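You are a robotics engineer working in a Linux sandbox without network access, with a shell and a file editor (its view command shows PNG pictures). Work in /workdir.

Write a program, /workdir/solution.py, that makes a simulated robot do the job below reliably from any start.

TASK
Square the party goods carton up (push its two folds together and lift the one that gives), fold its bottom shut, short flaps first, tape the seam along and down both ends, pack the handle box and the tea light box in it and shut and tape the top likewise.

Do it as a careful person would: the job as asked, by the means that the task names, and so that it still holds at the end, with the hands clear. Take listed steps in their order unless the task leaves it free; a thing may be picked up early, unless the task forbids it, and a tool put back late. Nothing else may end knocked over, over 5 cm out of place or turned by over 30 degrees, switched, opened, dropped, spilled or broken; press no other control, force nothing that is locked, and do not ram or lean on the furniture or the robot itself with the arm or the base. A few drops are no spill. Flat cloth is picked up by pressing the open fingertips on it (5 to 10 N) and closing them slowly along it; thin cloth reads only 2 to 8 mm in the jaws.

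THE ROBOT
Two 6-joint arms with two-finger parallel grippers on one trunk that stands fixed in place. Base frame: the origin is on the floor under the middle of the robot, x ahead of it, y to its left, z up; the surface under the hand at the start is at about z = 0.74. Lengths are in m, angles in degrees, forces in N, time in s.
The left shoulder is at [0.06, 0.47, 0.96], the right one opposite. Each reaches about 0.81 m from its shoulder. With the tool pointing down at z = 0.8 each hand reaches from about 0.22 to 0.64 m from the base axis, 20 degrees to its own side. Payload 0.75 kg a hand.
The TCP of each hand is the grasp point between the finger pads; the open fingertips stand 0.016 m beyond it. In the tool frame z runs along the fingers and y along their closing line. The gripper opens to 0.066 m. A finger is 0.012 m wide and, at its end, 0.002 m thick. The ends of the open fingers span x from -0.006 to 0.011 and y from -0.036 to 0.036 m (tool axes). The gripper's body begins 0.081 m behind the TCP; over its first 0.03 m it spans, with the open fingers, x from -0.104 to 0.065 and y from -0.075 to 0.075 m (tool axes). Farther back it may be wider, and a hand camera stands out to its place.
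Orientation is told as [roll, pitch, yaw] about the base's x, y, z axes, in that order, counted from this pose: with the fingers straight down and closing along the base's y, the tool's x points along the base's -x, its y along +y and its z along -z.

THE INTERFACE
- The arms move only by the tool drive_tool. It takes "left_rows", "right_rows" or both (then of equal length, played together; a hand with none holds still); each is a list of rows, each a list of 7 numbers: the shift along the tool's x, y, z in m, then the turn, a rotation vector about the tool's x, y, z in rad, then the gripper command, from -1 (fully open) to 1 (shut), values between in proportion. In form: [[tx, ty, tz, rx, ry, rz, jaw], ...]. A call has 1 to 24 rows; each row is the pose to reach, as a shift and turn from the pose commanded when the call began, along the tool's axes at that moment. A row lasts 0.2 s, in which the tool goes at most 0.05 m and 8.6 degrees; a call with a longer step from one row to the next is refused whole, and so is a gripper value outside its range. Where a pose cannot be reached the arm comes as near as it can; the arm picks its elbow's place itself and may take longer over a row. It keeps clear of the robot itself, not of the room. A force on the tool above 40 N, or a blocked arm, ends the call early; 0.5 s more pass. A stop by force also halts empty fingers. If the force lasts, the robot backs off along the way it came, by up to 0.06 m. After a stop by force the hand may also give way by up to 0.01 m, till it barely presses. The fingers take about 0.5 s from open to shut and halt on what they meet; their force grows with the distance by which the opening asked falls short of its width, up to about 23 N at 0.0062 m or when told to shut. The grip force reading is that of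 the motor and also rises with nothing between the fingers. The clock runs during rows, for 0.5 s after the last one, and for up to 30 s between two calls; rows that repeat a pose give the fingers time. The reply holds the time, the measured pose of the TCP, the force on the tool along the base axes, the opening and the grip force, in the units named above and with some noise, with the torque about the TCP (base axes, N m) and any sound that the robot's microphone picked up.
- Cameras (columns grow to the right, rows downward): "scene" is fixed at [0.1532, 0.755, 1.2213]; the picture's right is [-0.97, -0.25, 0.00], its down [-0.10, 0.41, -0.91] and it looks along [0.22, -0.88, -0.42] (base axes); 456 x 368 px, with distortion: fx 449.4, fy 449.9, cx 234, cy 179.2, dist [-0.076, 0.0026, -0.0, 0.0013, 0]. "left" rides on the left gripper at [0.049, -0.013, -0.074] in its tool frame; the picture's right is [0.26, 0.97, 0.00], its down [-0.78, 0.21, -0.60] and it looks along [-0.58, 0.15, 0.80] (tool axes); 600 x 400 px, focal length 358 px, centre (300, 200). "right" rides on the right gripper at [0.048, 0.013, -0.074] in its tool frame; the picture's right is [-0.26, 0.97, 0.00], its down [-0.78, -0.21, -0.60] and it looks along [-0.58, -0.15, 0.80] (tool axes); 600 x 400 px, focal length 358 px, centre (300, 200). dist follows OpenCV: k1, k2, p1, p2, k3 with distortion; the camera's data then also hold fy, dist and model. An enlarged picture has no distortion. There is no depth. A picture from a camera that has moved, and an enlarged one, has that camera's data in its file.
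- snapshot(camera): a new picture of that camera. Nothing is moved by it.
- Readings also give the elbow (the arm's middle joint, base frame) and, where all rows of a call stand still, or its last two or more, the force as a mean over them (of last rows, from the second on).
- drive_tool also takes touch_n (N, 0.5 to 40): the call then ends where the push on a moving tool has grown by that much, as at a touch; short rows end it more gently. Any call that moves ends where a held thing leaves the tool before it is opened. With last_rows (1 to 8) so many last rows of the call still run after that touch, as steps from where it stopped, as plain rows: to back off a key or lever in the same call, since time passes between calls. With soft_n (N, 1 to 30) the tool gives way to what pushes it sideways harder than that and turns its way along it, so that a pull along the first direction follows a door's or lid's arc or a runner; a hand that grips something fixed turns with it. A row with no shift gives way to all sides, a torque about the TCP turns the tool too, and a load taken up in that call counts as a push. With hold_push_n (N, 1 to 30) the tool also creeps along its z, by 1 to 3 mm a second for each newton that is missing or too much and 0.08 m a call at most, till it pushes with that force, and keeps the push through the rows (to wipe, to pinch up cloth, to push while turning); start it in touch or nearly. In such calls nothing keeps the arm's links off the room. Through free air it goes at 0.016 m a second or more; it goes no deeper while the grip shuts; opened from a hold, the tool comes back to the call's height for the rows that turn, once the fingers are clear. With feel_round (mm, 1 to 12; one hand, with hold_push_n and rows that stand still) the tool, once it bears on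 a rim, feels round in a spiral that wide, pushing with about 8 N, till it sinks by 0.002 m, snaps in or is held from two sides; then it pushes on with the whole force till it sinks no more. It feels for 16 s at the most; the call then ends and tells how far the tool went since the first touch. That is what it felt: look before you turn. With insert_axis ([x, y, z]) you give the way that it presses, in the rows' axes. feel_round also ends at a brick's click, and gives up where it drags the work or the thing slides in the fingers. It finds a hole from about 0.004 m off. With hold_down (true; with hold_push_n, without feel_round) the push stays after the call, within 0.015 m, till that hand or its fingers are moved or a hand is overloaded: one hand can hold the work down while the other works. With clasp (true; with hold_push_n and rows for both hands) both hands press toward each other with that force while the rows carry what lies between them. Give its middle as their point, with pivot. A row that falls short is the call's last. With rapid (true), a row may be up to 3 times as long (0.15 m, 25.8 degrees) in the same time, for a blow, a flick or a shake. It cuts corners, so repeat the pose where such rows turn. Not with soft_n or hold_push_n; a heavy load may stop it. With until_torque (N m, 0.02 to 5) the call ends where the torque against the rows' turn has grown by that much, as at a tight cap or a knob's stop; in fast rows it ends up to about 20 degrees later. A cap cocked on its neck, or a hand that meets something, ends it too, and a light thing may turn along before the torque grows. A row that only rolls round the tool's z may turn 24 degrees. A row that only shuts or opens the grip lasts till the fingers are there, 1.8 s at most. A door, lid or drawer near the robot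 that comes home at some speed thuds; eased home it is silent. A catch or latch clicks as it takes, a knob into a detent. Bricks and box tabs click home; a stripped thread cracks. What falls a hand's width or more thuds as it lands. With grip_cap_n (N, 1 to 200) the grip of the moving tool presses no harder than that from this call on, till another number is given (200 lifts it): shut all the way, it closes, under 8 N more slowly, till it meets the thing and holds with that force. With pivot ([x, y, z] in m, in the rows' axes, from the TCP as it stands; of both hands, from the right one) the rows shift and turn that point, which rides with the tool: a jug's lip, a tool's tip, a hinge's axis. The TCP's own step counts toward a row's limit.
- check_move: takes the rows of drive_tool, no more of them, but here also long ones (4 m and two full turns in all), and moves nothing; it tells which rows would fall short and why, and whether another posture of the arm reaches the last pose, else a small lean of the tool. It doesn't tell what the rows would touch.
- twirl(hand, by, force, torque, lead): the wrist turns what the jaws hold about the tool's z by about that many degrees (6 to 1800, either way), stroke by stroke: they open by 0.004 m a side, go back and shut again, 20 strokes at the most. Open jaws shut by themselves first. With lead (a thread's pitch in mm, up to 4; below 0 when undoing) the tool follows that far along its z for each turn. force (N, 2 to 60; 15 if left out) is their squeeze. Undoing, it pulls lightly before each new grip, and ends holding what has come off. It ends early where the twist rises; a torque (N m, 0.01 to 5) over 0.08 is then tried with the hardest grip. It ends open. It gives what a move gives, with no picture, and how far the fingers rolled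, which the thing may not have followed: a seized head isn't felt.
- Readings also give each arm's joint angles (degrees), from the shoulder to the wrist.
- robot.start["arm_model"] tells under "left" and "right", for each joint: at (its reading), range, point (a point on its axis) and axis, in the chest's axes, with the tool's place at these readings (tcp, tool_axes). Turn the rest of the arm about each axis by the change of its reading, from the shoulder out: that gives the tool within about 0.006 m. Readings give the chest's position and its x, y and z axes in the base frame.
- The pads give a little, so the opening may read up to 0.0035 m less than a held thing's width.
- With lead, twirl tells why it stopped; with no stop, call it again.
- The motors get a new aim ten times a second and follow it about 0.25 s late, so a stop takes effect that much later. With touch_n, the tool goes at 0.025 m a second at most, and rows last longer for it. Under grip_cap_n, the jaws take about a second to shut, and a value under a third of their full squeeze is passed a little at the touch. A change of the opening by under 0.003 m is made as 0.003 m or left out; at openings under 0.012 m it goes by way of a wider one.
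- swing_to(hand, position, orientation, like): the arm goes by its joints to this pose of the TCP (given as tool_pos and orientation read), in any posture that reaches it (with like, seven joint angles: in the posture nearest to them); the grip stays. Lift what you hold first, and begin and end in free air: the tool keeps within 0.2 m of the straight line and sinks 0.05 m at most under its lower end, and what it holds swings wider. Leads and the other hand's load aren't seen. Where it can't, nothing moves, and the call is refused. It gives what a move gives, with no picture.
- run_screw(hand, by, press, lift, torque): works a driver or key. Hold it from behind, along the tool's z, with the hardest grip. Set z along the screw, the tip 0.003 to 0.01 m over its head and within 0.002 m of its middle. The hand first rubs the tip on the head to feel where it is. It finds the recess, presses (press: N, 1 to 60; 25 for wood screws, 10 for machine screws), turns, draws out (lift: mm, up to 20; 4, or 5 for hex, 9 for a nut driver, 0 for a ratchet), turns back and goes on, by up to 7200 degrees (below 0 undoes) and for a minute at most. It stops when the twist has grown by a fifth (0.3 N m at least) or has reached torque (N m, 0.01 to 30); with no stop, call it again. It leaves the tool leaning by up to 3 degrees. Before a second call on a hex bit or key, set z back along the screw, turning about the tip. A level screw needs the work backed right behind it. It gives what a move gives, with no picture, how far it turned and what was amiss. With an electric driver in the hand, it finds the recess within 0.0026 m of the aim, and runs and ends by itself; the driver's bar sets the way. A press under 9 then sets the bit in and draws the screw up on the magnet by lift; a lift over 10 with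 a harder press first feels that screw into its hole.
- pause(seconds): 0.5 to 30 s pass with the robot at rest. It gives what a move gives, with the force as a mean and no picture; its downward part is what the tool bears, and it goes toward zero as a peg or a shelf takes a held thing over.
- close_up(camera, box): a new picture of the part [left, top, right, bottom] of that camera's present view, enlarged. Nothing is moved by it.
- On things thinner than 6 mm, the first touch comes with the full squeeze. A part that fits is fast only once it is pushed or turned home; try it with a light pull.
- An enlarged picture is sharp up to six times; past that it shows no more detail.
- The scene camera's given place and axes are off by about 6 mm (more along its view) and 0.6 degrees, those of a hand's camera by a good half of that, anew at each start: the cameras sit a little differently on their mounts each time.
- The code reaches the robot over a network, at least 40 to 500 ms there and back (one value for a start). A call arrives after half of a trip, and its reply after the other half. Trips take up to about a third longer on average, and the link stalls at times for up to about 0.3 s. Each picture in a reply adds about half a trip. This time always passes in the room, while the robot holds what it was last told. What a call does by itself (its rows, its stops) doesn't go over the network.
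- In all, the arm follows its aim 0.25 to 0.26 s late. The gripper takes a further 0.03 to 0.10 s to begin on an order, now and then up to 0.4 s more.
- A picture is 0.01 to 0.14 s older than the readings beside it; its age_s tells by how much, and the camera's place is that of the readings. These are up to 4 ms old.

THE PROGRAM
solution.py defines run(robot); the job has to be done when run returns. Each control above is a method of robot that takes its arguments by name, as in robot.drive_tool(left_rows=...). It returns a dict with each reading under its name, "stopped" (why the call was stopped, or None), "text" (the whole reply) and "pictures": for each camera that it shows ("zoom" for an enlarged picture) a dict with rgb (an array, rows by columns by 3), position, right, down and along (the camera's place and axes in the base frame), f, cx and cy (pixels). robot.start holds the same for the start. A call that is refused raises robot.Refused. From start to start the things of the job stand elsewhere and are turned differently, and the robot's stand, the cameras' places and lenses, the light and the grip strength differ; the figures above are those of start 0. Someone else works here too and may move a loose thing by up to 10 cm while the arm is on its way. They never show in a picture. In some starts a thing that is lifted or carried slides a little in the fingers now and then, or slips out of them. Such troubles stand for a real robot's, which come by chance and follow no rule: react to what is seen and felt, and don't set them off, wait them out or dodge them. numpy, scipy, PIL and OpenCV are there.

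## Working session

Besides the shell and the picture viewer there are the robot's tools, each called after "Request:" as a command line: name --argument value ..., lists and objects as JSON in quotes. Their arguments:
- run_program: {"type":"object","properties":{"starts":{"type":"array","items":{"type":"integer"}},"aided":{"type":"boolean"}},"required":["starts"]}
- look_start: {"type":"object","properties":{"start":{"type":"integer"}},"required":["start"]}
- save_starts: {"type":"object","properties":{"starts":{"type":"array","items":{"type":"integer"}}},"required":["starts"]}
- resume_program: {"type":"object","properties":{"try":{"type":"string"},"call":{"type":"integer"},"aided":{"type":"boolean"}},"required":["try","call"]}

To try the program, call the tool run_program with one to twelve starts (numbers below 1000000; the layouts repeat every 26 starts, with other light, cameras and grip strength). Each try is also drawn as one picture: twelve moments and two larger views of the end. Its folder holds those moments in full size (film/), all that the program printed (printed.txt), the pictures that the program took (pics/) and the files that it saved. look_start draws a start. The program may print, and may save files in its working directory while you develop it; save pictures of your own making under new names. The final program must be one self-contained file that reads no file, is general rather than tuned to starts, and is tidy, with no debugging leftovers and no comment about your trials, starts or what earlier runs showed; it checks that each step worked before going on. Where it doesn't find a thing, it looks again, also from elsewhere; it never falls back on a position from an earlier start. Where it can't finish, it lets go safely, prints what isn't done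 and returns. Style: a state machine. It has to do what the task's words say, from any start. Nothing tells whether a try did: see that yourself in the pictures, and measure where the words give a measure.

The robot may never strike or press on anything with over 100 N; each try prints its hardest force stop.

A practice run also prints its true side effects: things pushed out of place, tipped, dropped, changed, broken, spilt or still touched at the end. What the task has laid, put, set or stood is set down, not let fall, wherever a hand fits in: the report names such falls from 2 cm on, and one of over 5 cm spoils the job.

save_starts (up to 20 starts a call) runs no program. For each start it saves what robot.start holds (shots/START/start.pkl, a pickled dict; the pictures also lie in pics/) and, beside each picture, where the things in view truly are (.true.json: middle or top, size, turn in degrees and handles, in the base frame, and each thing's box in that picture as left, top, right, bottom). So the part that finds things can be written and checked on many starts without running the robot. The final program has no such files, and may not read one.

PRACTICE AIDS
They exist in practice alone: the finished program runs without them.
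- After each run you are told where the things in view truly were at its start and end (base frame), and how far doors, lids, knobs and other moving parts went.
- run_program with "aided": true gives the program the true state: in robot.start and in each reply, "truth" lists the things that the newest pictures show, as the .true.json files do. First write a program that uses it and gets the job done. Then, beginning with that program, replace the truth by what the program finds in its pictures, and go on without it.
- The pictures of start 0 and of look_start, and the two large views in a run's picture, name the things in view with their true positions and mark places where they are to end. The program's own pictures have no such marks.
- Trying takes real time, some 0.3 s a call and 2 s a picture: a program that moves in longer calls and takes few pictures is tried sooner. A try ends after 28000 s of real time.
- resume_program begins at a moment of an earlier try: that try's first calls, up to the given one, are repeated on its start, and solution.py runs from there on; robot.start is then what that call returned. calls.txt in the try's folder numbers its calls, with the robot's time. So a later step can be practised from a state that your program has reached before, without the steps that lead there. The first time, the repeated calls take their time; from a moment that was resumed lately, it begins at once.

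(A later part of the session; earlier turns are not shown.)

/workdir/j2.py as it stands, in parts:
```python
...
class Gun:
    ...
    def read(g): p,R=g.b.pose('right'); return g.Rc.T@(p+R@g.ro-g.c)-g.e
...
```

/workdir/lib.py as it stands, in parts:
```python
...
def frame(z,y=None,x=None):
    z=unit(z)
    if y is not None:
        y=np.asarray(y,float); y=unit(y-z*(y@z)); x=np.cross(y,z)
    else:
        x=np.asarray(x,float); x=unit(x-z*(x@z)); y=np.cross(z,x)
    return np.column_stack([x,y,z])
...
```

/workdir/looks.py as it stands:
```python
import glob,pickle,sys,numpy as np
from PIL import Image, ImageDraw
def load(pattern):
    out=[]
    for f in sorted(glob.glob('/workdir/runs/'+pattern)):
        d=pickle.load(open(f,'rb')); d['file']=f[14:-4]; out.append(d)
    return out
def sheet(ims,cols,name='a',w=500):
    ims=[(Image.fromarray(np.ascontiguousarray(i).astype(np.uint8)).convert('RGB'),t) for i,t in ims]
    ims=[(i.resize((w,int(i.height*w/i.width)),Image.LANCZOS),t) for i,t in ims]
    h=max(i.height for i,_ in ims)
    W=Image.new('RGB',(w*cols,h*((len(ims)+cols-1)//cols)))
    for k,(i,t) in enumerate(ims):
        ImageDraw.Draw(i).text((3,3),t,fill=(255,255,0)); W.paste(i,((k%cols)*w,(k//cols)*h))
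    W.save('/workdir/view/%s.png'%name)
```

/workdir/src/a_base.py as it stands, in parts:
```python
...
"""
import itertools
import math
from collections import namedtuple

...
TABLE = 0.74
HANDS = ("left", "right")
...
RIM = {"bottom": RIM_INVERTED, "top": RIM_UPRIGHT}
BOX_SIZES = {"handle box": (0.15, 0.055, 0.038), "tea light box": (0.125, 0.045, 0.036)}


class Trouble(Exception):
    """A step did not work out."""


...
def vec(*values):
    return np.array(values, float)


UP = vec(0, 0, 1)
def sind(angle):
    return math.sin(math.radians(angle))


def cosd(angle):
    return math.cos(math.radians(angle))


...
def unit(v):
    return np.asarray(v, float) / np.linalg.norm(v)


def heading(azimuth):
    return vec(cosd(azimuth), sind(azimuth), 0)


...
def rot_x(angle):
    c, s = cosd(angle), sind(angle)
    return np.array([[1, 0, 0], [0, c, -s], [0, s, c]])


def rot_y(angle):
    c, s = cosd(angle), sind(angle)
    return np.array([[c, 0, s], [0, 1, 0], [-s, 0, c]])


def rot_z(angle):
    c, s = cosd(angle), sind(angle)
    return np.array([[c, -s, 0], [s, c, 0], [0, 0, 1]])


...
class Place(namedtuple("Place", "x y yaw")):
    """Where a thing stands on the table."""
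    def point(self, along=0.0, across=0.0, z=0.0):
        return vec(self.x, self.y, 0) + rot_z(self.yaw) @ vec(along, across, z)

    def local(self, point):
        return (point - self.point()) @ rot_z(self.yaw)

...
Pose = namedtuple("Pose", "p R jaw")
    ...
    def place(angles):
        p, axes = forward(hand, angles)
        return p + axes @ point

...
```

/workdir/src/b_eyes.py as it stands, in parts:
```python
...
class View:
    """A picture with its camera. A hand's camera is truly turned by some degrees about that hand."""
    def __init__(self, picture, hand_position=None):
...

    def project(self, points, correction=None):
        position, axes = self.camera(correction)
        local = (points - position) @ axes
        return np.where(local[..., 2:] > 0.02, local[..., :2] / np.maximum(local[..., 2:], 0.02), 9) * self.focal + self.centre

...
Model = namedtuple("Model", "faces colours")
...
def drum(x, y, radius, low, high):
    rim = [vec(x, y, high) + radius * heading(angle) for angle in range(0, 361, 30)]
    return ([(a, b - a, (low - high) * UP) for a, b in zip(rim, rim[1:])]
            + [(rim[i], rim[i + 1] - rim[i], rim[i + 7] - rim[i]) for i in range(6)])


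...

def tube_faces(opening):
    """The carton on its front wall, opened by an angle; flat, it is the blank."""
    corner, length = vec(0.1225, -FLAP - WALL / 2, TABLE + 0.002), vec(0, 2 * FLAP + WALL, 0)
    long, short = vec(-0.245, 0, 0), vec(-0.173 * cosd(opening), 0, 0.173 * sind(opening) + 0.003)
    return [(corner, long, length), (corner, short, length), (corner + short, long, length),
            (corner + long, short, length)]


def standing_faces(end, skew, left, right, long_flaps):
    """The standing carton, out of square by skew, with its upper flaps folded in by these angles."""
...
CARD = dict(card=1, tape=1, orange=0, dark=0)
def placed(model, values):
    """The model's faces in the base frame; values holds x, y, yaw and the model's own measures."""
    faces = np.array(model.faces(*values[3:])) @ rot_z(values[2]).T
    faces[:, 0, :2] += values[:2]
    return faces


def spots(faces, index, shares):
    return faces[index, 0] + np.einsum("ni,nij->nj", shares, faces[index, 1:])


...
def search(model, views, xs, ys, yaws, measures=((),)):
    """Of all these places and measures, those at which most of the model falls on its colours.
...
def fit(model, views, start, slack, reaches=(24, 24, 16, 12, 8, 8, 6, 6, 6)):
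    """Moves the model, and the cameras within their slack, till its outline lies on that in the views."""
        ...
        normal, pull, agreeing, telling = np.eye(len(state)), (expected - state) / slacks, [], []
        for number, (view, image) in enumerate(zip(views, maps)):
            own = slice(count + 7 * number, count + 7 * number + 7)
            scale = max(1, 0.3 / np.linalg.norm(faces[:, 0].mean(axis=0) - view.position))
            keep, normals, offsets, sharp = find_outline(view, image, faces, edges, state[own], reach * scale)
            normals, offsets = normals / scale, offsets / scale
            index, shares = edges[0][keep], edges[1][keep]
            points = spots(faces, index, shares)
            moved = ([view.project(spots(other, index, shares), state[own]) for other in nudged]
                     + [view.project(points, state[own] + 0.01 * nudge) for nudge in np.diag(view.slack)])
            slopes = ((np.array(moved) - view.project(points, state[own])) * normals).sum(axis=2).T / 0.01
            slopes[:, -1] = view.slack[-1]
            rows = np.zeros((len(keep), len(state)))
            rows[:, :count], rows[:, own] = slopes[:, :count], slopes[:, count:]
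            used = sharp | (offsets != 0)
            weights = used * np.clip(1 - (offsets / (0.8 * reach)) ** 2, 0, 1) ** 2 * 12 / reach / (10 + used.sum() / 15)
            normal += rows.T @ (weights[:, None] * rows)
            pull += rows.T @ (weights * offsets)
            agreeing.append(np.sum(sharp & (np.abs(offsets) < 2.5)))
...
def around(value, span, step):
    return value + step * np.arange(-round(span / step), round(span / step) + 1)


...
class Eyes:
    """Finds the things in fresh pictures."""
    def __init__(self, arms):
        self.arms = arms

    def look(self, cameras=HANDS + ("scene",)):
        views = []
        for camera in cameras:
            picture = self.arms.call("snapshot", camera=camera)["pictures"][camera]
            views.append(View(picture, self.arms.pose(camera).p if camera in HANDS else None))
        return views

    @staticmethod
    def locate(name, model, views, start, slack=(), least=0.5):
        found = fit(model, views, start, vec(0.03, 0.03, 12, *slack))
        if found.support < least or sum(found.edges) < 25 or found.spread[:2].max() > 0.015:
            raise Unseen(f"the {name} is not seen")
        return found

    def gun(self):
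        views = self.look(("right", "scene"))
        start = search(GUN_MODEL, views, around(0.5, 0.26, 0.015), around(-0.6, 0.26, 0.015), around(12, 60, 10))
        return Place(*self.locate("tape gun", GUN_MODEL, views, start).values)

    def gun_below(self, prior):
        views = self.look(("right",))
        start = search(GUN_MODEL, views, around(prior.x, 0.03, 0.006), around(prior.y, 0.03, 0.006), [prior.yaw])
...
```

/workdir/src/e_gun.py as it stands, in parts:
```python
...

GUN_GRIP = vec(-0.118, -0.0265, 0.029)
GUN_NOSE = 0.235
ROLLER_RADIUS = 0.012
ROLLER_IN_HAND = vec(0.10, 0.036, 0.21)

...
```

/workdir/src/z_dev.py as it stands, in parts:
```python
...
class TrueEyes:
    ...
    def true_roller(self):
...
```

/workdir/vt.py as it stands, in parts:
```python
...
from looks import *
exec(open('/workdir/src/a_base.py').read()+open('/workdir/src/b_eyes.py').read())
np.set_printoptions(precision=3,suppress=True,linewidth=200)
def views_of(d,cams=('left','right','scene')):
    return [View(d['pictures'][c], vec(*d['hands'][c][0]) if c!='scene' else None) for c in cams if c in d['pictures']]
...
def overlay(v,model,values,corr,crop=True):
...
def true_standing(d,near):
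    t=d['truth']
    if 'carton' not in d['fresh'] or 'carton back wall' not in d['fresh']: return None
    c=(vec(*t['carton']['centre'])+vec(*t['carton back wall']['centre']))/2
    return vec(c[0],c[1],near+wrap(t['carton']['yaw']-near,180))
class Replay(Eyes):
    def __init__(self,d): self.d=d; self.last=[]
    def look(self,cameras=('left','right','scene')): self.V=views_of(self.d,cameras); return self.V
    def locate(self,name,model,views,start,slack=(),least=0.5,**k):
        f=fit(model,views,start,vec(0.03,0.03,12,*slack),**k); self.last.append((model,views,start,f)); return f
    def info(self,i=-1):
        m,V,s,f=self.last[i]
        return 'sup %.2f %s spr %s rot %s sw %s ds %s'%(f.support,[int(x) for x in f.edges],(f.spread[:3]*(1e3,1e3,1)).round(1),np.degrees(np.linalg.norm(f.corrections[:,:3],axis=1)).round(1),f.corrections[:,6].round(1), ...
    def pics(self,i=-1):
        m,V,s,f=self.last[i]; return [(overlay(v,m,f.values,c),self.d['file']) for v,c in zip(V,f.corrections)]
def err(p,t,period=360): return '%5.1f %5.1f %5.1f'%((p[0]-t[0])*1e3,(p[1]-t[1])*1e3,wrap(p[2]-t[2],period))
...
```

View /workdir/view/a.png

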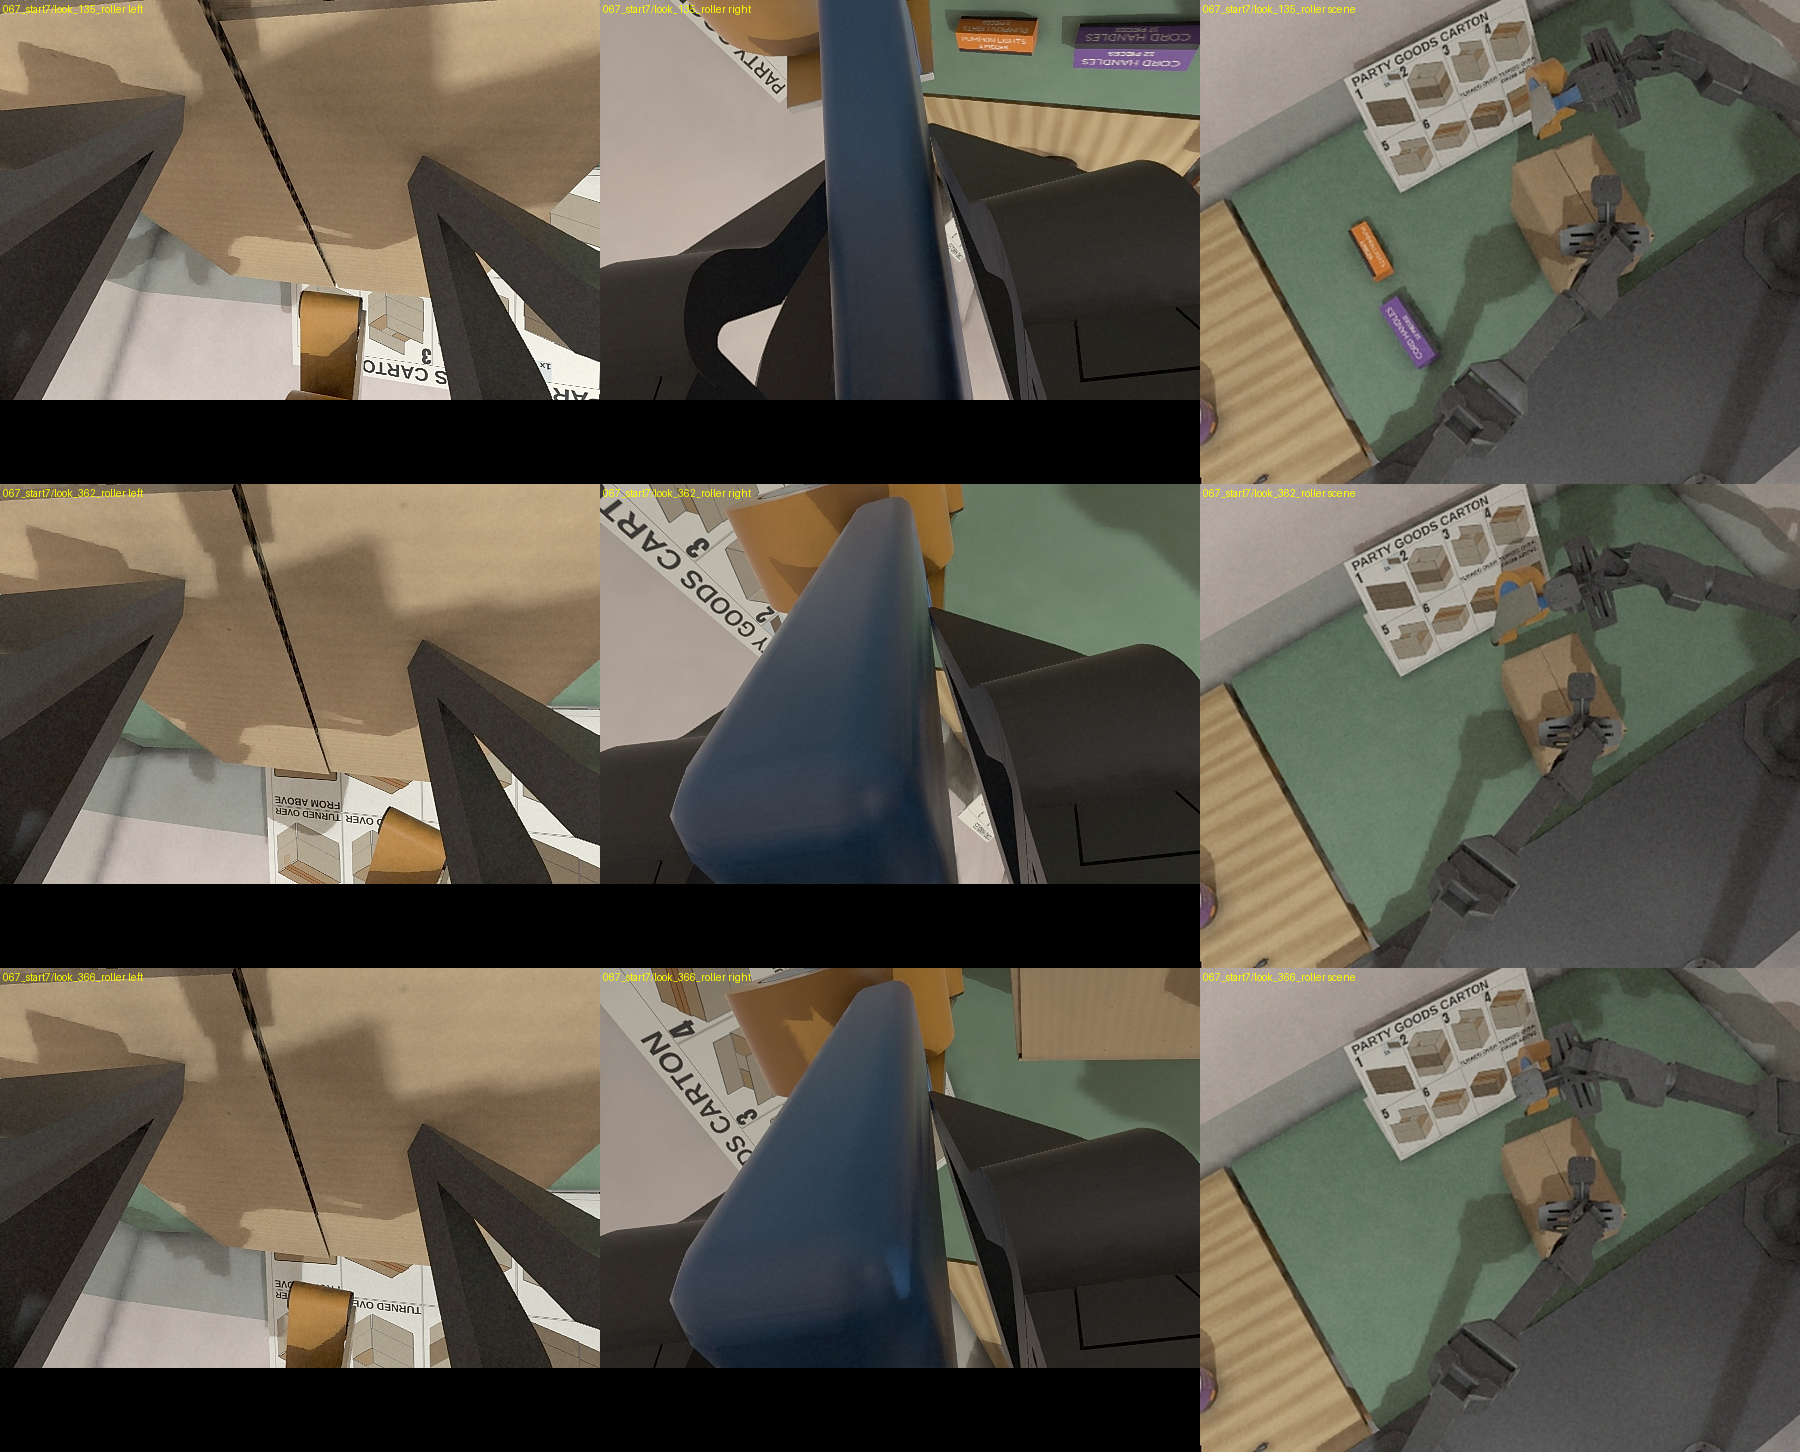

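```bash
cd /workdir && python3 - <<'E'
import re
p='src/a_base.py'; s=open(p).read()
s=s.replace("import itertools\nimport math\n","import copy\nimport itertools\nimport math\n")
s=s.replace('''BOX_SIZES = {"handle box": (0.15, 0.055, 0.038), "tea light box": (0.125, 0.045, 0.036)}
''','''BOX_SIZES = {"handle box": (0.15, 0.055, 0.038), "tea light box": (0.125, 0.045, 0.036)}

# The tape gun as it lies, from the middle of its roll and the table: where it is gripped, and its roller.
GUN_GRIP, GUN_ROLLER = np.array([-0.118, -0.0265, 0.029]), np.array([0.105, -0.06, 0.029])
ROLLER_RADIUS, TAPE_WIDTH = 0.012, 0.048
''')
open(p,'w').write(s)
p='src/e_gun.py'; s=open(p).read()
s=s.replace("GUN_GRIP = vec(-0.118, -0.0265, 0.029)\n","").replace("ROLLER_RADIUS = 0.012\n","")
open(p,'w').write(s)
p='src/b_eyes.py'; s=open(p).read()
s=s.replace('''    def project(self, points''','''    def pinned(self, correction, shift):
        """This view with its camera corrected, and then free only to shift by about so much."""
        view = copy.copy(self)
        view.position, view.axes = self.camera(correction)
        view.on_hand, view.slack = False, vec(1e-4, 1e-4, 1e-4, shift, shift, shift, 0.5)
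        return view

    def project(self, points''')
s=s.replace('''def tube_faces(opening):''','''def finger_faces():
    """The ends of the open fingers, in the tool's frame."""
    return [(vec(-0.0016, side * 0.033, 0.016), vec(0.0102, 0, 0), 0.03 * vec(x, side * y, -1))
            for side in (-1, 1) for x, y in ((0.208, 0.423), (0.3, 0), (-0.171, 0))]


def tape_faces():
    """The gun's tape, from the roll to round the roller."""
    low, high = GUN_ROLLER[2] - TAPE_WIDTH / 2, GUN_ROLLER[2] + TAPE_WIDTH / 2
    return (drum(0, 0, 0.0535, low, high) + drum(*GUN_ROLLER[:2], ROLLER_RADIUS + 0.0005, low, high)
            + [(vec(0.009, -0.052, low), vec(0.098, -0.0203, 0), TAPE_WIDTH * UP)])


def moved(faces, origin, axes):
    faces = np.array(faces) @ axes.T
    faces[:, 0] += origin
    return faces


def tube_faces(opening):''')
s=s.replace('''    faces = np.array(model.faces(*values[3:])) @ rot_z(values[2]).T
    faces[:, 0, :2] += values[:2]
    return faces
''','''    return moved(model.faces(*values[3:]), vec(*values[:2], 0), rot_z(values[2]))
''')
s=s.replace('''            moved = ([view.project(spots(other''','''            tried = ([view.project(spots(other''').replace("np.array(moved) - view","np.array(tried) - view")
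s=s.replace('''        self.arms = arms

    def look(self, cameras=HANDS + ("scene",)):
        views = []
        for camera in cameras:
            picture = self.arms.call("snapshot", camera=camera)["pictures"][camera]
            views.append(View(picture, self.arms.pose(camera).p if camera in HANDS else None))
        return views
''','''        self.arms = arms
        self.mounts = {hand: [] for hand in HANDS}

    def look(self, cameras=HANDS + ("scene",)):
        views = []
        for camera in cameras:
            picture = self.arms.call("snapshot", camera=camera)["pictures"][camera]
            views.append(self.hand_view(camera, picture) if camera in HANDS else View(picture))
        return views

    def hand_view(self, hand, picture):
        """The open fingers in the first pictures show how far the camera sits off its given place."""
        pose, mounts = self.arms.pose(hand), self.mounts[hand]
        view = View(picture, pose.p)
        if len(mounts) < 5 and self.arms.width(hand) > 0.065:
            fingers = Model(lambda: moved(finger_faces(), pose.p, pose.R), dict(dark=1))
            found = fit(fingers, [view.pinned(None, 0.004)], np.zeros(3), vec(1e-6, 1e-6, 1e-4))
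            if found.support > 0.5:
                mounts.append(found.corrections[0, 3:6] @ pose.R)
        if mounts:
            view.position = view.position + pose.R @ np.median(mounts, axis=0)
        return view
''')
s+='''
    def roller(self, prior, end, guess):
        """The shut carton, and the place of the held gun's roller, as the left hand sees them from the seam."""
        carton_model, views = Model(lambda skew: standing_faces(end, skew, 90, 90, 90), CARD), self.look(("left", "scene"))
        carton = self.locate("carton", carton_model, views, vec(*prior, 0), (2,))
        hand, view = self.arms.pose("right"), views[0].pinned(carton.corrections[0], 1e-4)

        def held(swing, slide, nod):
            axes = hand.R @ rot_y(swing - 90) @ rot_z(nod) @ rot_x(180)
            return hand.p[2] * UP - axes @ (GUN_GRIP - vec(slide, 0, 0)), axes

        model = Model(lambda *own: moved(tape_faces(), *held(*own)), dict(tape=1, orange=1, card=0, dark=0))
        swing = math.degrees(math.atan2(guess[0], guess[2]))
        start = search(model, [view], around(hand.p[0], 0.004, 0.004), around(hand.p[1], 0.004, 0.004), [0],
                       itertools.product(around(swing, 30, 2), around(0.005, 0.036, 0.009), [0]))
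        start[:2] = hand.p[:2]
        found = fit(model, [view], start, vec(0.004, 0.004, 1e-4, 10, 0.015, 3), (12, 12, 8, 8, 6, 6))
        self.last.append((model, [view], start, found))
        origin, axes = held(*found.values[3:])
        return Place(*carton.values[:3]), vec(*found.values[:2], 0) + origin + axes @ GUN_ROLLER
'''
open(p,'w').write(s)
p='vt.py'; s=open(p).read()
s=s.replace('''    def __init__(self,d): self.d=d; self.last=[]
    def look(self,cameras=('left','right','scene')): self.V=views_of(self.d,cameras); return self.V
''','''    def __init__(self,d):
        class A:
            def pose(s,h): return Pose(*d['hands'][h])
            def width(s,h): return d['hands'][h][2]
            def call(s,tool,camera): return dict(pictures=d['pictures'])
        Eyes.__init__(self,A()); self.d=d; self.last=[]
        if 'mounts' in d: self.mounts=copy.deepcopy(d['mounts'])
    def look(self,cameras=('left','right','scene')): self.V=Eyes.look(self,[c for c in cameras if c in self.d['pictures']]); return self.V
''')
s+='''def true_roller(d):
    g = d['truth']["blue tape gun"]; hand = Pose(*d['hands']['right'])
    h = vec(*g["handles"][0]); dd = unit(vec(*g["centre"]) - h)
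    y = -unit(hand.R[:, 1] - dd * (hand.R[:, 1] @ dd)); a = math.degrees(math.atan2(0.017, 0.0935))
    return h + 0.235 * (dd * cosd(a) - y * sind(a)) - 0.0335 * (y * cosd(a) + dd * sind(a))
'''
open(p,'w').write(s)
E
cat > t.py <<'E'
exec(open('/workdir/vt.py').read())
ims=[]
for d in load('*/look_*_roller.pkl'):
    e=Replay(d); t0=time.time(); c0=Place(*d['info']['carton']); end='bottom' if d['info']['top']>0.9 else 'top'
    c,r=e.roller(c0,end,vec(0.1,0.036,0.21)); tc=true_standing(d,c0.yaw)
    tc=Place(*tc) if tc is not None else c0
    print(d['file'],'%.1fs'%(time.time()-t0),err(c,tc),'roller',c.local(r)*1e3,(c.local(r)-tc.local(true_roller(d)))*1e3,e.mounts['left'],e.last[1][3].values[3:]); print('    ',e.info(0)); print('    ',e.info(1))
    ims+=[e.pics(0)[0],e.pics(1)[0]]
sheet(ims[-12:],4,w=450)
E
python3 t.py
```

```text
064_start7/look_122_roller 0.3s  -9.0  -0.8  -0.4 roller [-158.075   80.911  972.957] [-4.824  6.929 -6.362] [array([-0.   ,  0.   ,  0.002])] [39.429  0.019  1.719]
     sup 0.89 [41, 230] spr [7.3 5.2 0.7] rot [3.2 0.7] sw [0.  0.6] ds [-8. -5.  2.]
     sup 0.21 [20] spr [3.9 3.9 0. ] rot [0.] sw [0.2] ds [-1.  1. -0.]
064_start7/look_130_roller 0.3s  -7.0  -5.5   1.6 roller [-157.85   -12.092  957.072] [-3.106  6.792 -9.282] [array([-0.   ,  0.   ,  0.002])] [34.136  0.02   2.408]
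     sup 0.89 [47, 230] spr [7.  5.1 0.7] rot [3.  0.7] sw [0.  0.7] ds [-7. -6.  2.]
     sup 0.15 [17] spr [3.9 3.5 0. ] rot [0.] sw [0.3] ds [-1.  1. -0.]
064_start7/look_135_roller 0.3s  -6.7  -5.5   1.7 roller [-161.544    7.416  984.015] [-2.735  7.026 12.697] [array([-0.   ,  0.   ,  0.003])] [34.806 -0.001  0.186]
     sup 0.89 [47, 230] spr [7.4 5.1 0.7] rot [3.1 0.7] sw [0.  0.7] ds [-7. -6.  2.]
     sup 0.33 [29] spr [3.9 3.9 0. ] rot [0.] sw [0.] ds [ 1.  3. -0.]
065_start7/look_116_roller 0.3s  -5.3  -1.7  -0.4 roller [-193.408   24.016  952.   ] [-36.702   6.138 -12.884] [array([-0.   ,  0.   ,  0.003])] [29.356  0.036 -3.53 ]
     sup 0.88 [35, 251] spr [7.3 5.1 0.7] rot [2.5 0.7] sw [0.  0.5] ds [-5. -0.  2.]
     sup 0.05 [7] spr [3.7 3.3 0. ] rot [0.] sw [-0.3] ds [ 2.  1. -0.]
067_start7/look_131_roller 0.3s  -7.6  -1.1  -0.8 roller [-156.685   55.264  975.19 ] [-6.614  0.619  2.838] [array([0.   , 0.   , 0.002])] [38.497  0.007  1.141]
     sup 0.89 [36, 263] spr [7.3 5.  0.8] rot [3.2 0.7] sw [0.1 0.8] ds [-8. -5.  2.]
     sup 0.74 [61] spr [3.8 3.  0. ] rot [0.] sw [0.2] ds [-1. -0. -0.]
067_start7/look_135_roller 0.3s  -7.2  -1.3  -0.6 roller [-189.813    9.27   937.633] [-30.146   5.427 -20.558] [array([0.   , 0.   , 0.002])] [39.101  0.036 -1.012]
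     sup 0.90 [42, 265] spr [6.9 4.9 0.8] rot [2.6 0.7] sw [0.1 0.8] ds [-8. -5.  2.]
     sup 0.23 [14] spr [3.7 2.6 0. ] rot [0.] sw [-0.1] ds [1. 2. 0.]
067_start7/look_362_roller 0.3s   6.3  -1.7   0.2 roller [-136.824  -71.393  912.105] [16.009 -2.475 13.032] [array([-0.   ,  0.   ,  0.003])] [ 3.872 -0.005  2.308]
     sup 0.89 [39, 264] spr [7.6 5.4 0.7] rot [5.  0.9] sw [-0.1  0.2] ds [4. 1. 1.]
     sup 0.84 [54] spr [3.8 3.3 0. ] rot [0.] sw [0.2] ds [-1.  1. -0.]
067_start7/look_366_roller 0.3s  -2.4  -0.4   1.5 roller [-143.875   12.755  902.469] [16.49  12.097  9.313] [array([0.   , 0.   , 0.003])] [ 7.523 -0.005  4.611]
     sup 0.92 [35, 260] spr [7.9 5.5 0.8] rot [2.2 0.8] sw [-0.1  0.1] ds [-2. -0.  2.]
     sup 0.58 [28] spr [3.8 3.6 0. ] rot [0.] sw [0.3] ds [-2. -2. -0.]
```

View /workdir/view/a.png

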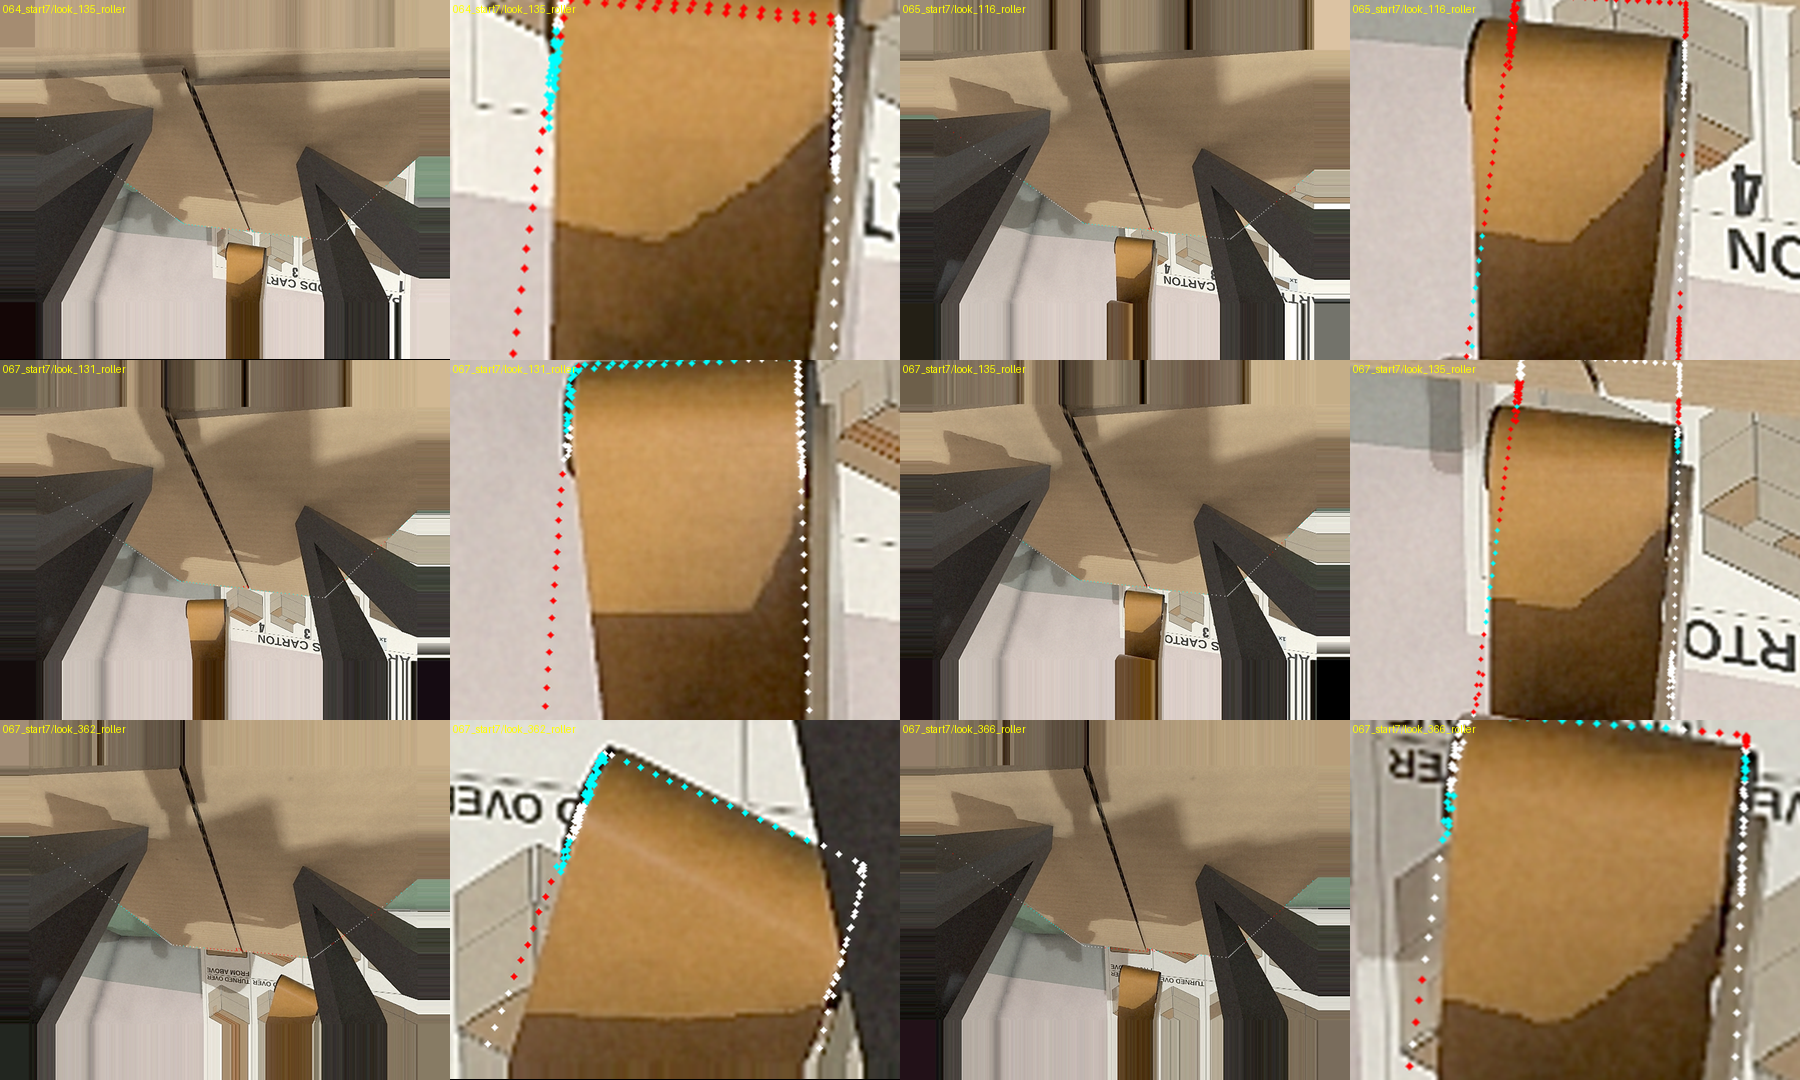

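```bash
cd /workdir && cat > t.py <<'E'
exec(open('/workdir/vt.py').read())
ims=[]
for d in [x for x in load('*/look_*_gun.pkl') if 'blue tape gun' in x['truth']][::5][:4]:
    e=Replay(d); g=e.gun(); m,V,s,f=e.last[0]
    for z in (0.053,):
        xs,ys=np.meshgrid(np.arange(-0.08,0.16,0.0004),np.arange(0.08,-0.1,-0.0004))
        P=np.stack([xs,ys,xs*0+TABLE+z],-1)@rot_z(g.yaw).T+g.point()
        px=V[0].project(P,f.corrections[0]).astype(np.float32)
        im=cv2.remap(((V[0].rgb/255)**0.7*255).astype(np.uint8),px[...,0],px[...,1],cv2.INTER_CUBIC)
        for x in np.arange(-0.08,0.16,0.02):
            for y in np.arange(-0.1,0.08,0.02): cv2.circle(im,(int(round((x+0.08)/0.0004)),int(round((0.08-y)/0.0004))),4 if abs(x)+abs(y)<1e-6 else 1,(255,0,0),-1)
        ims.append((im,d['file']+str(g.local(V[0].position).round(2))))
sheet(ims,2,w=700)
E
python3 t.py
```

```text
(no output)
```

View /workdir/view/a.png

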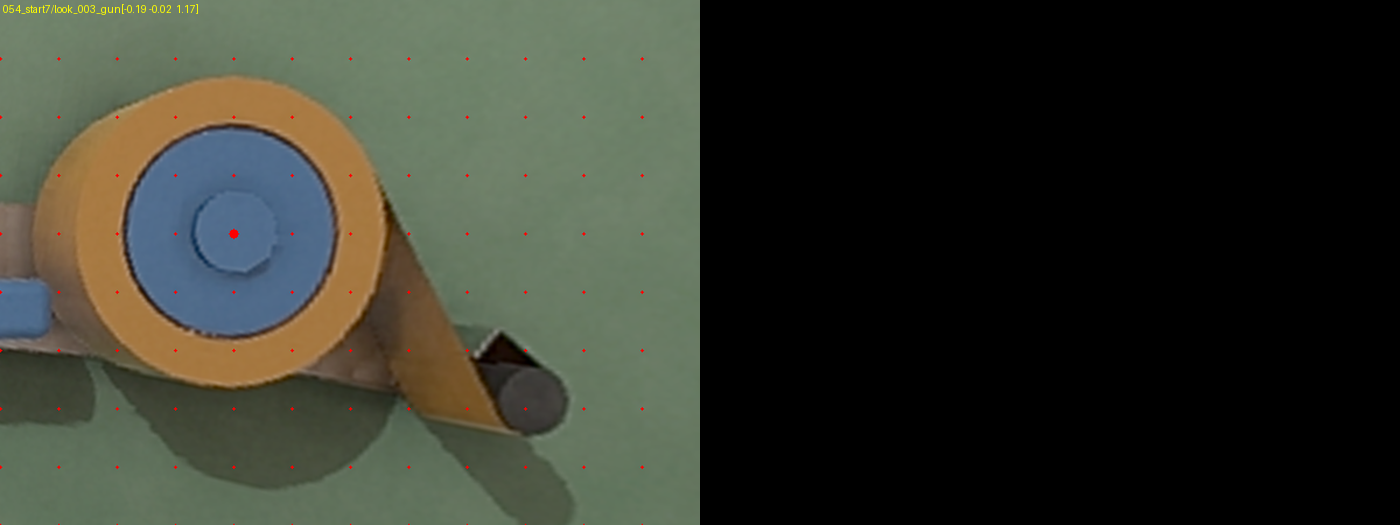

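```bash
cd /workdir && sed -i 's/\[(vec(0.009, -0.052, low), vec(0.098, -0.0203, 0), TAPE_WIDTH \* UP)\]/[(vec(0.047, 0.025, low), vec(0.047, -0.0905, 0), TAPE_WIDTH * UP)]/; s/dict(tape=1, orange=1, card=0, dark=0))$/dict(tape=1, orange=1, card=-0.5, dark=0))/' src/b_eyes.py && grep -n "card=-0.5" src/b_eyes.py && cat > t.py <<'E'
exec(open('/workdir/vt.py').read())
ims=[]
for d in load('*/look_*_roller.pkl'):
    e=Replay(d); t0=time.time(); c0=Place(*d['info']['carton']); end='bottom' if d['info']['top']>0.9 else 'top'
    c,r=e.roller(c0,end,vec(0.1,0.036,0.21)); tc=true_standing(d,c0.yaw)
    tc=Place(*tc) if tc is not None else c0
    print(d['file'],'%.1fs'%(time.time()-t0),err(c,tc),'roller',c.local(r)*1e3,(c.local(r)-tc.local(true_roller(d)))*1e3,e.last[1][3].values[3:]); print('    ',e.info(1))
    m,V,s,f=e.last[1]; ims+=[(cv2.getRectSubPix(overlay(V[0],m,f.values,f.corrections[0],False),(800,500),(1000,950)),d['file'])]
sheet(ims,4,w=450)
E
python3 t.py
```

```text
378:        model = Model(lambda *own: moved(tape_faces(), *held(*own)), dict(tape=1, orange=1, card=-0.5, dark=0))
064_start7/look_122_roller 0.3s  -9.0  -0.8  -0.4 roller [-171.122   87.623  968.392] [-17.871  13.641 -10.928] [38.977  0.028 -0.498]
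     sup 0.32 [50] spr [3.8 3.2 0. ] rot [0.] sw [-0.] ds [-1. -3. -0.]
064_start7/look_130_roller 0.3s  -7.0  -5.5   1.6 roller [-162.38   -10.891  954.174] [ -7.636   7.993 -12.18 ] [34.134  0.024  1.83 ]
     sup 0.38 [60] spr [3.8 3.5 0. ] rot [0.] sw [0.2] ds [-1. -0. -0.]
064_start7/look_135_roller 0.3s  -6.7  -5.5   1.7 roller [-166.208    9.183  972.097] [-7.4    8.793  0.779] [34.167  0.012  0.477]
     sup 0.86 [114] spr [3.8 3.2 0. ] rot [0.] sw [0.] ds [-0. -1.  0.]
065_start7/look_116_roller 0.3s  -5.3  -1.7  -0.4 roller [-198.226   25.963  928.147] [-41.52    8.084 -36.737] [29.789  0.06  -1.805]
     sup 0.05 [11] spr [3.8 3.7 0. ] rot [0.] sw [-0.2] ds [ 2.  3. -0.]
067_start7/look_131_roller 0.3s  -7.6  -1.1  -0.8 roller [-172.314   62.445  964.927] [-22.243   7.799  -7.425] [39.509  0.023 -0.73 ]
     sup 0.46 [61] spr [3.7 2.8 0. ] rot [0.] sw [-0.1] ds [1. 1. 0.]
067_start7/look_135_roller 0.3s  -7.2  -1.3  -0.6 roller [-171.583   11.332  949.135] [-11.916   7.489  -9.057] [39.182  0.019  1.187]
     sup 0.43 [77] spr [3.8 2.8 0. ] rot [0.] sw [0.] ds [-1. -2. -0.]
067_start7/look_362_roller 0.3s   6.3  -1.7   0.2 roller [-145.3    -73.387  911.293] [ 7.533 -4.469 12.22 ] [ 3.418 -0.     0.589]
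     sup 0.86 [97] spr [3.8 3.3 0. ] rot [0.] sw [0.1] ds [-0. -0.  0.]
067_start7/look_366_roller 0.3s  -2.4  -0.4   1.5 roller [-165.484   17.443  899.484] [-5.118 16.785  6.329] [7.486 0.005 0.305]
     sup 0.74 [73] spr [3.8 3.4 0. ] rot [0.] sw [-0.] ds [-2. -6. -0.]
```

View /workdir/view/a.png

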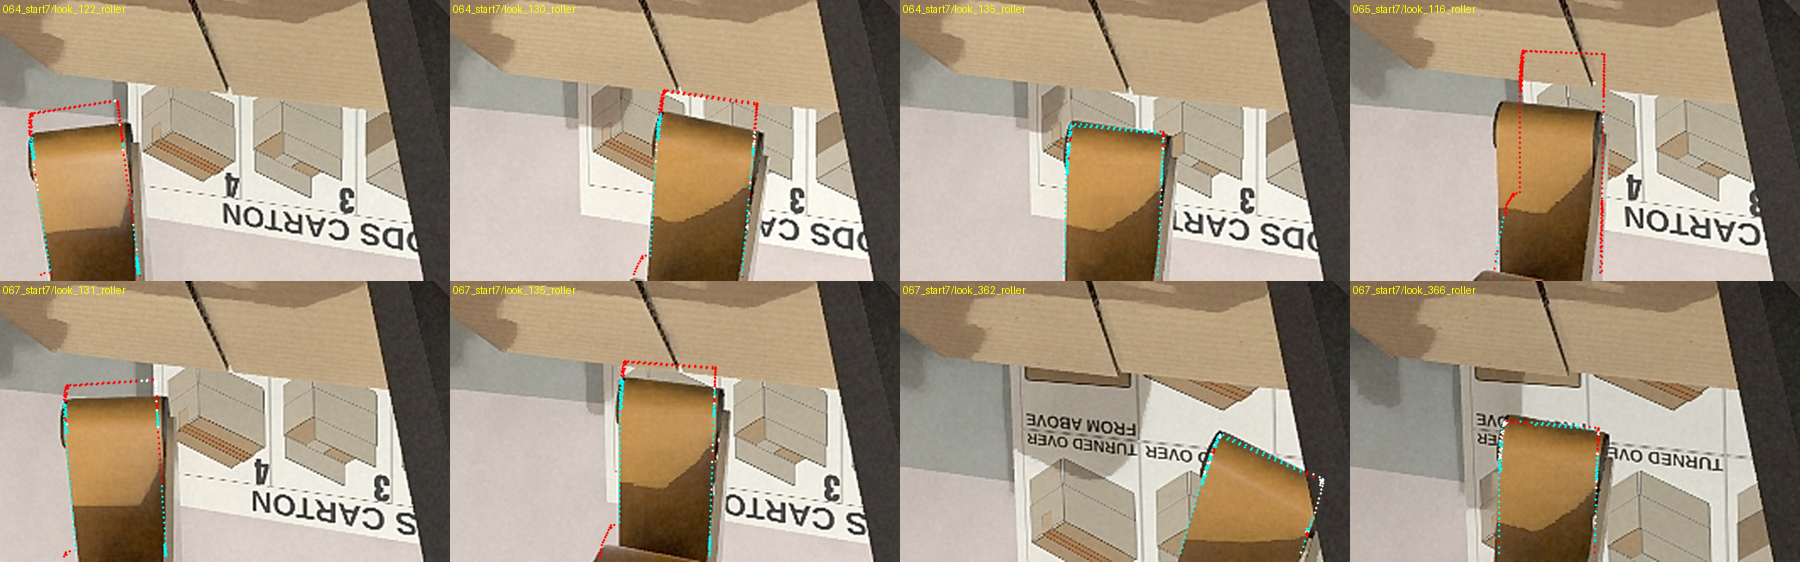

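```bash
cd /workdir && python3 - <<'E'
p='src/b_eyes.py'; s=open(p).read()
s=s.replace('''    """The gun's tape, from the roll to round the roller."""
    low, high = GUN_ROLLER[2] - TAPE_WIDTH / 2, GUN_ROLLER[2] + TAPE_WIDTH / 2
    return (drum(0, 0, 0.0535, low, high) + drum(*GUN_ROLLER[:2], ROLLER_RADIUS + 0.0005, low, high)
            + [(vec(0.047, 0.025, low), vec(0.047, -0.0905, 0), TAPE_WIDTH * UP)])
''','''    """The gun's tape, from the roll to round the roller."""
    low = GUN_ROLLER[2] - TAPE_WIDTH / 2
    route = [vec(0.047, 0.025, low)] + [vec(*GUN_ROLLER[:2], low) + ROLLER_RADIUS * heading(angle)
                                        for angle in range(-150, 31, 45)]
    return [(a, b - a, TAPE_WIDTH * UP) for a, b in zip(route, route[1:])]
''')
s=s.replace("(12, 12, 8, 8, 6, 6))","(16, 12, 12, 8, 8, 6, 6))")
open(p,'w').write(s)
E
python3 t.py
```

```text
064_start7/look_122_roller 0.3s  -9.0  -0.8  -0.4 roller [-170.245   82.576  978.72 ] [-16.994   8.594  -0.6  ] [38.601  0.017 -1.224]
     sup 0.75 [103] spr [3.7 3.3 0. ] rot [0.] sw [-0.3] ds [-0. -4. -0.]
064_start7/look_130_roller 0.3s  -7.0  -5.5   1.6 roller [-167.422  -10.872  965.223] [-12.677   8.012  -1.132] [33.309  0.014 -0.085]
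     sup 0.93 [127] spr [3.7 2.9 0. ] rot [0.] sw [-0.1] ds [ 0. -4. -0.]
064_start7/look_135_roller 0.3s  -6.7  -5.5   1.7 roller [-171.891    9.371  970.389] [-13.083   8.981  -0.928] [33.279  0.015 -0.413]
     sup 0.93 [127] spr [3.7 3.1 0. ] rot [0.] sw [-0.1] ds [-0. -4. -0.]
065_start7/look_116_roller 0.3s  -5.3  -1.7  -0.4 roller [-171.736   27.085  963.691] [-15.03    9.207  -1.192] [29.518  0.017 -0.732]
     sup 0.87 [128] spr [3.7 3.  0. ] rot [0.] sw [-0.3] ds [ 1. -4. -0.]
067_start7/look_131_roller 0.3s  -7.6  -1.1  -0.8 roller [-169.907   58.811  972.039] [-19.836   4.166  -0.313] [38.758  0.014 -0.815]
     sup 0.88 [123] spr [3.7 3.  0. ] rot [0.] sw [-0.3] ds [ 2. -1.  0.]
067_start7/look_135_roller 0.3s  -7.2  -1.3  -0.6 roller [-172.764   10.113  957.45 ] [-13.097   6.27   -0.742] [38.593  0.011  0.247]
     sup 0.89 [133] spr [3.7 2.9 0. ] rot [0.] sw [-0.2] ds [ 0. -3. -0.]
067_start7/look_362_roller 0.3s   6.3  -1.7   0.2 roller [-147.696  -74.312  910.315] [ 5.137 -5.393 11.242] [2.947 0.002 0.305]
     sup 0.89 [87] spr [3.8 3.3 0. ] rot [0.] sw [0.1] ds [-0. -2. -0.]
067_start7/look_366_roller 0.3s  -2.4  -0.4   1.5 roller [-158.441   16.12   899.148] [ 1.925 15.463  5.992] [5.904 0.003 1.738]
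     sup 0.85 [96] spr [3.7 3.3 0. ] rot [0.] sw [0.] ds [ -4. -11.  -0.]
```

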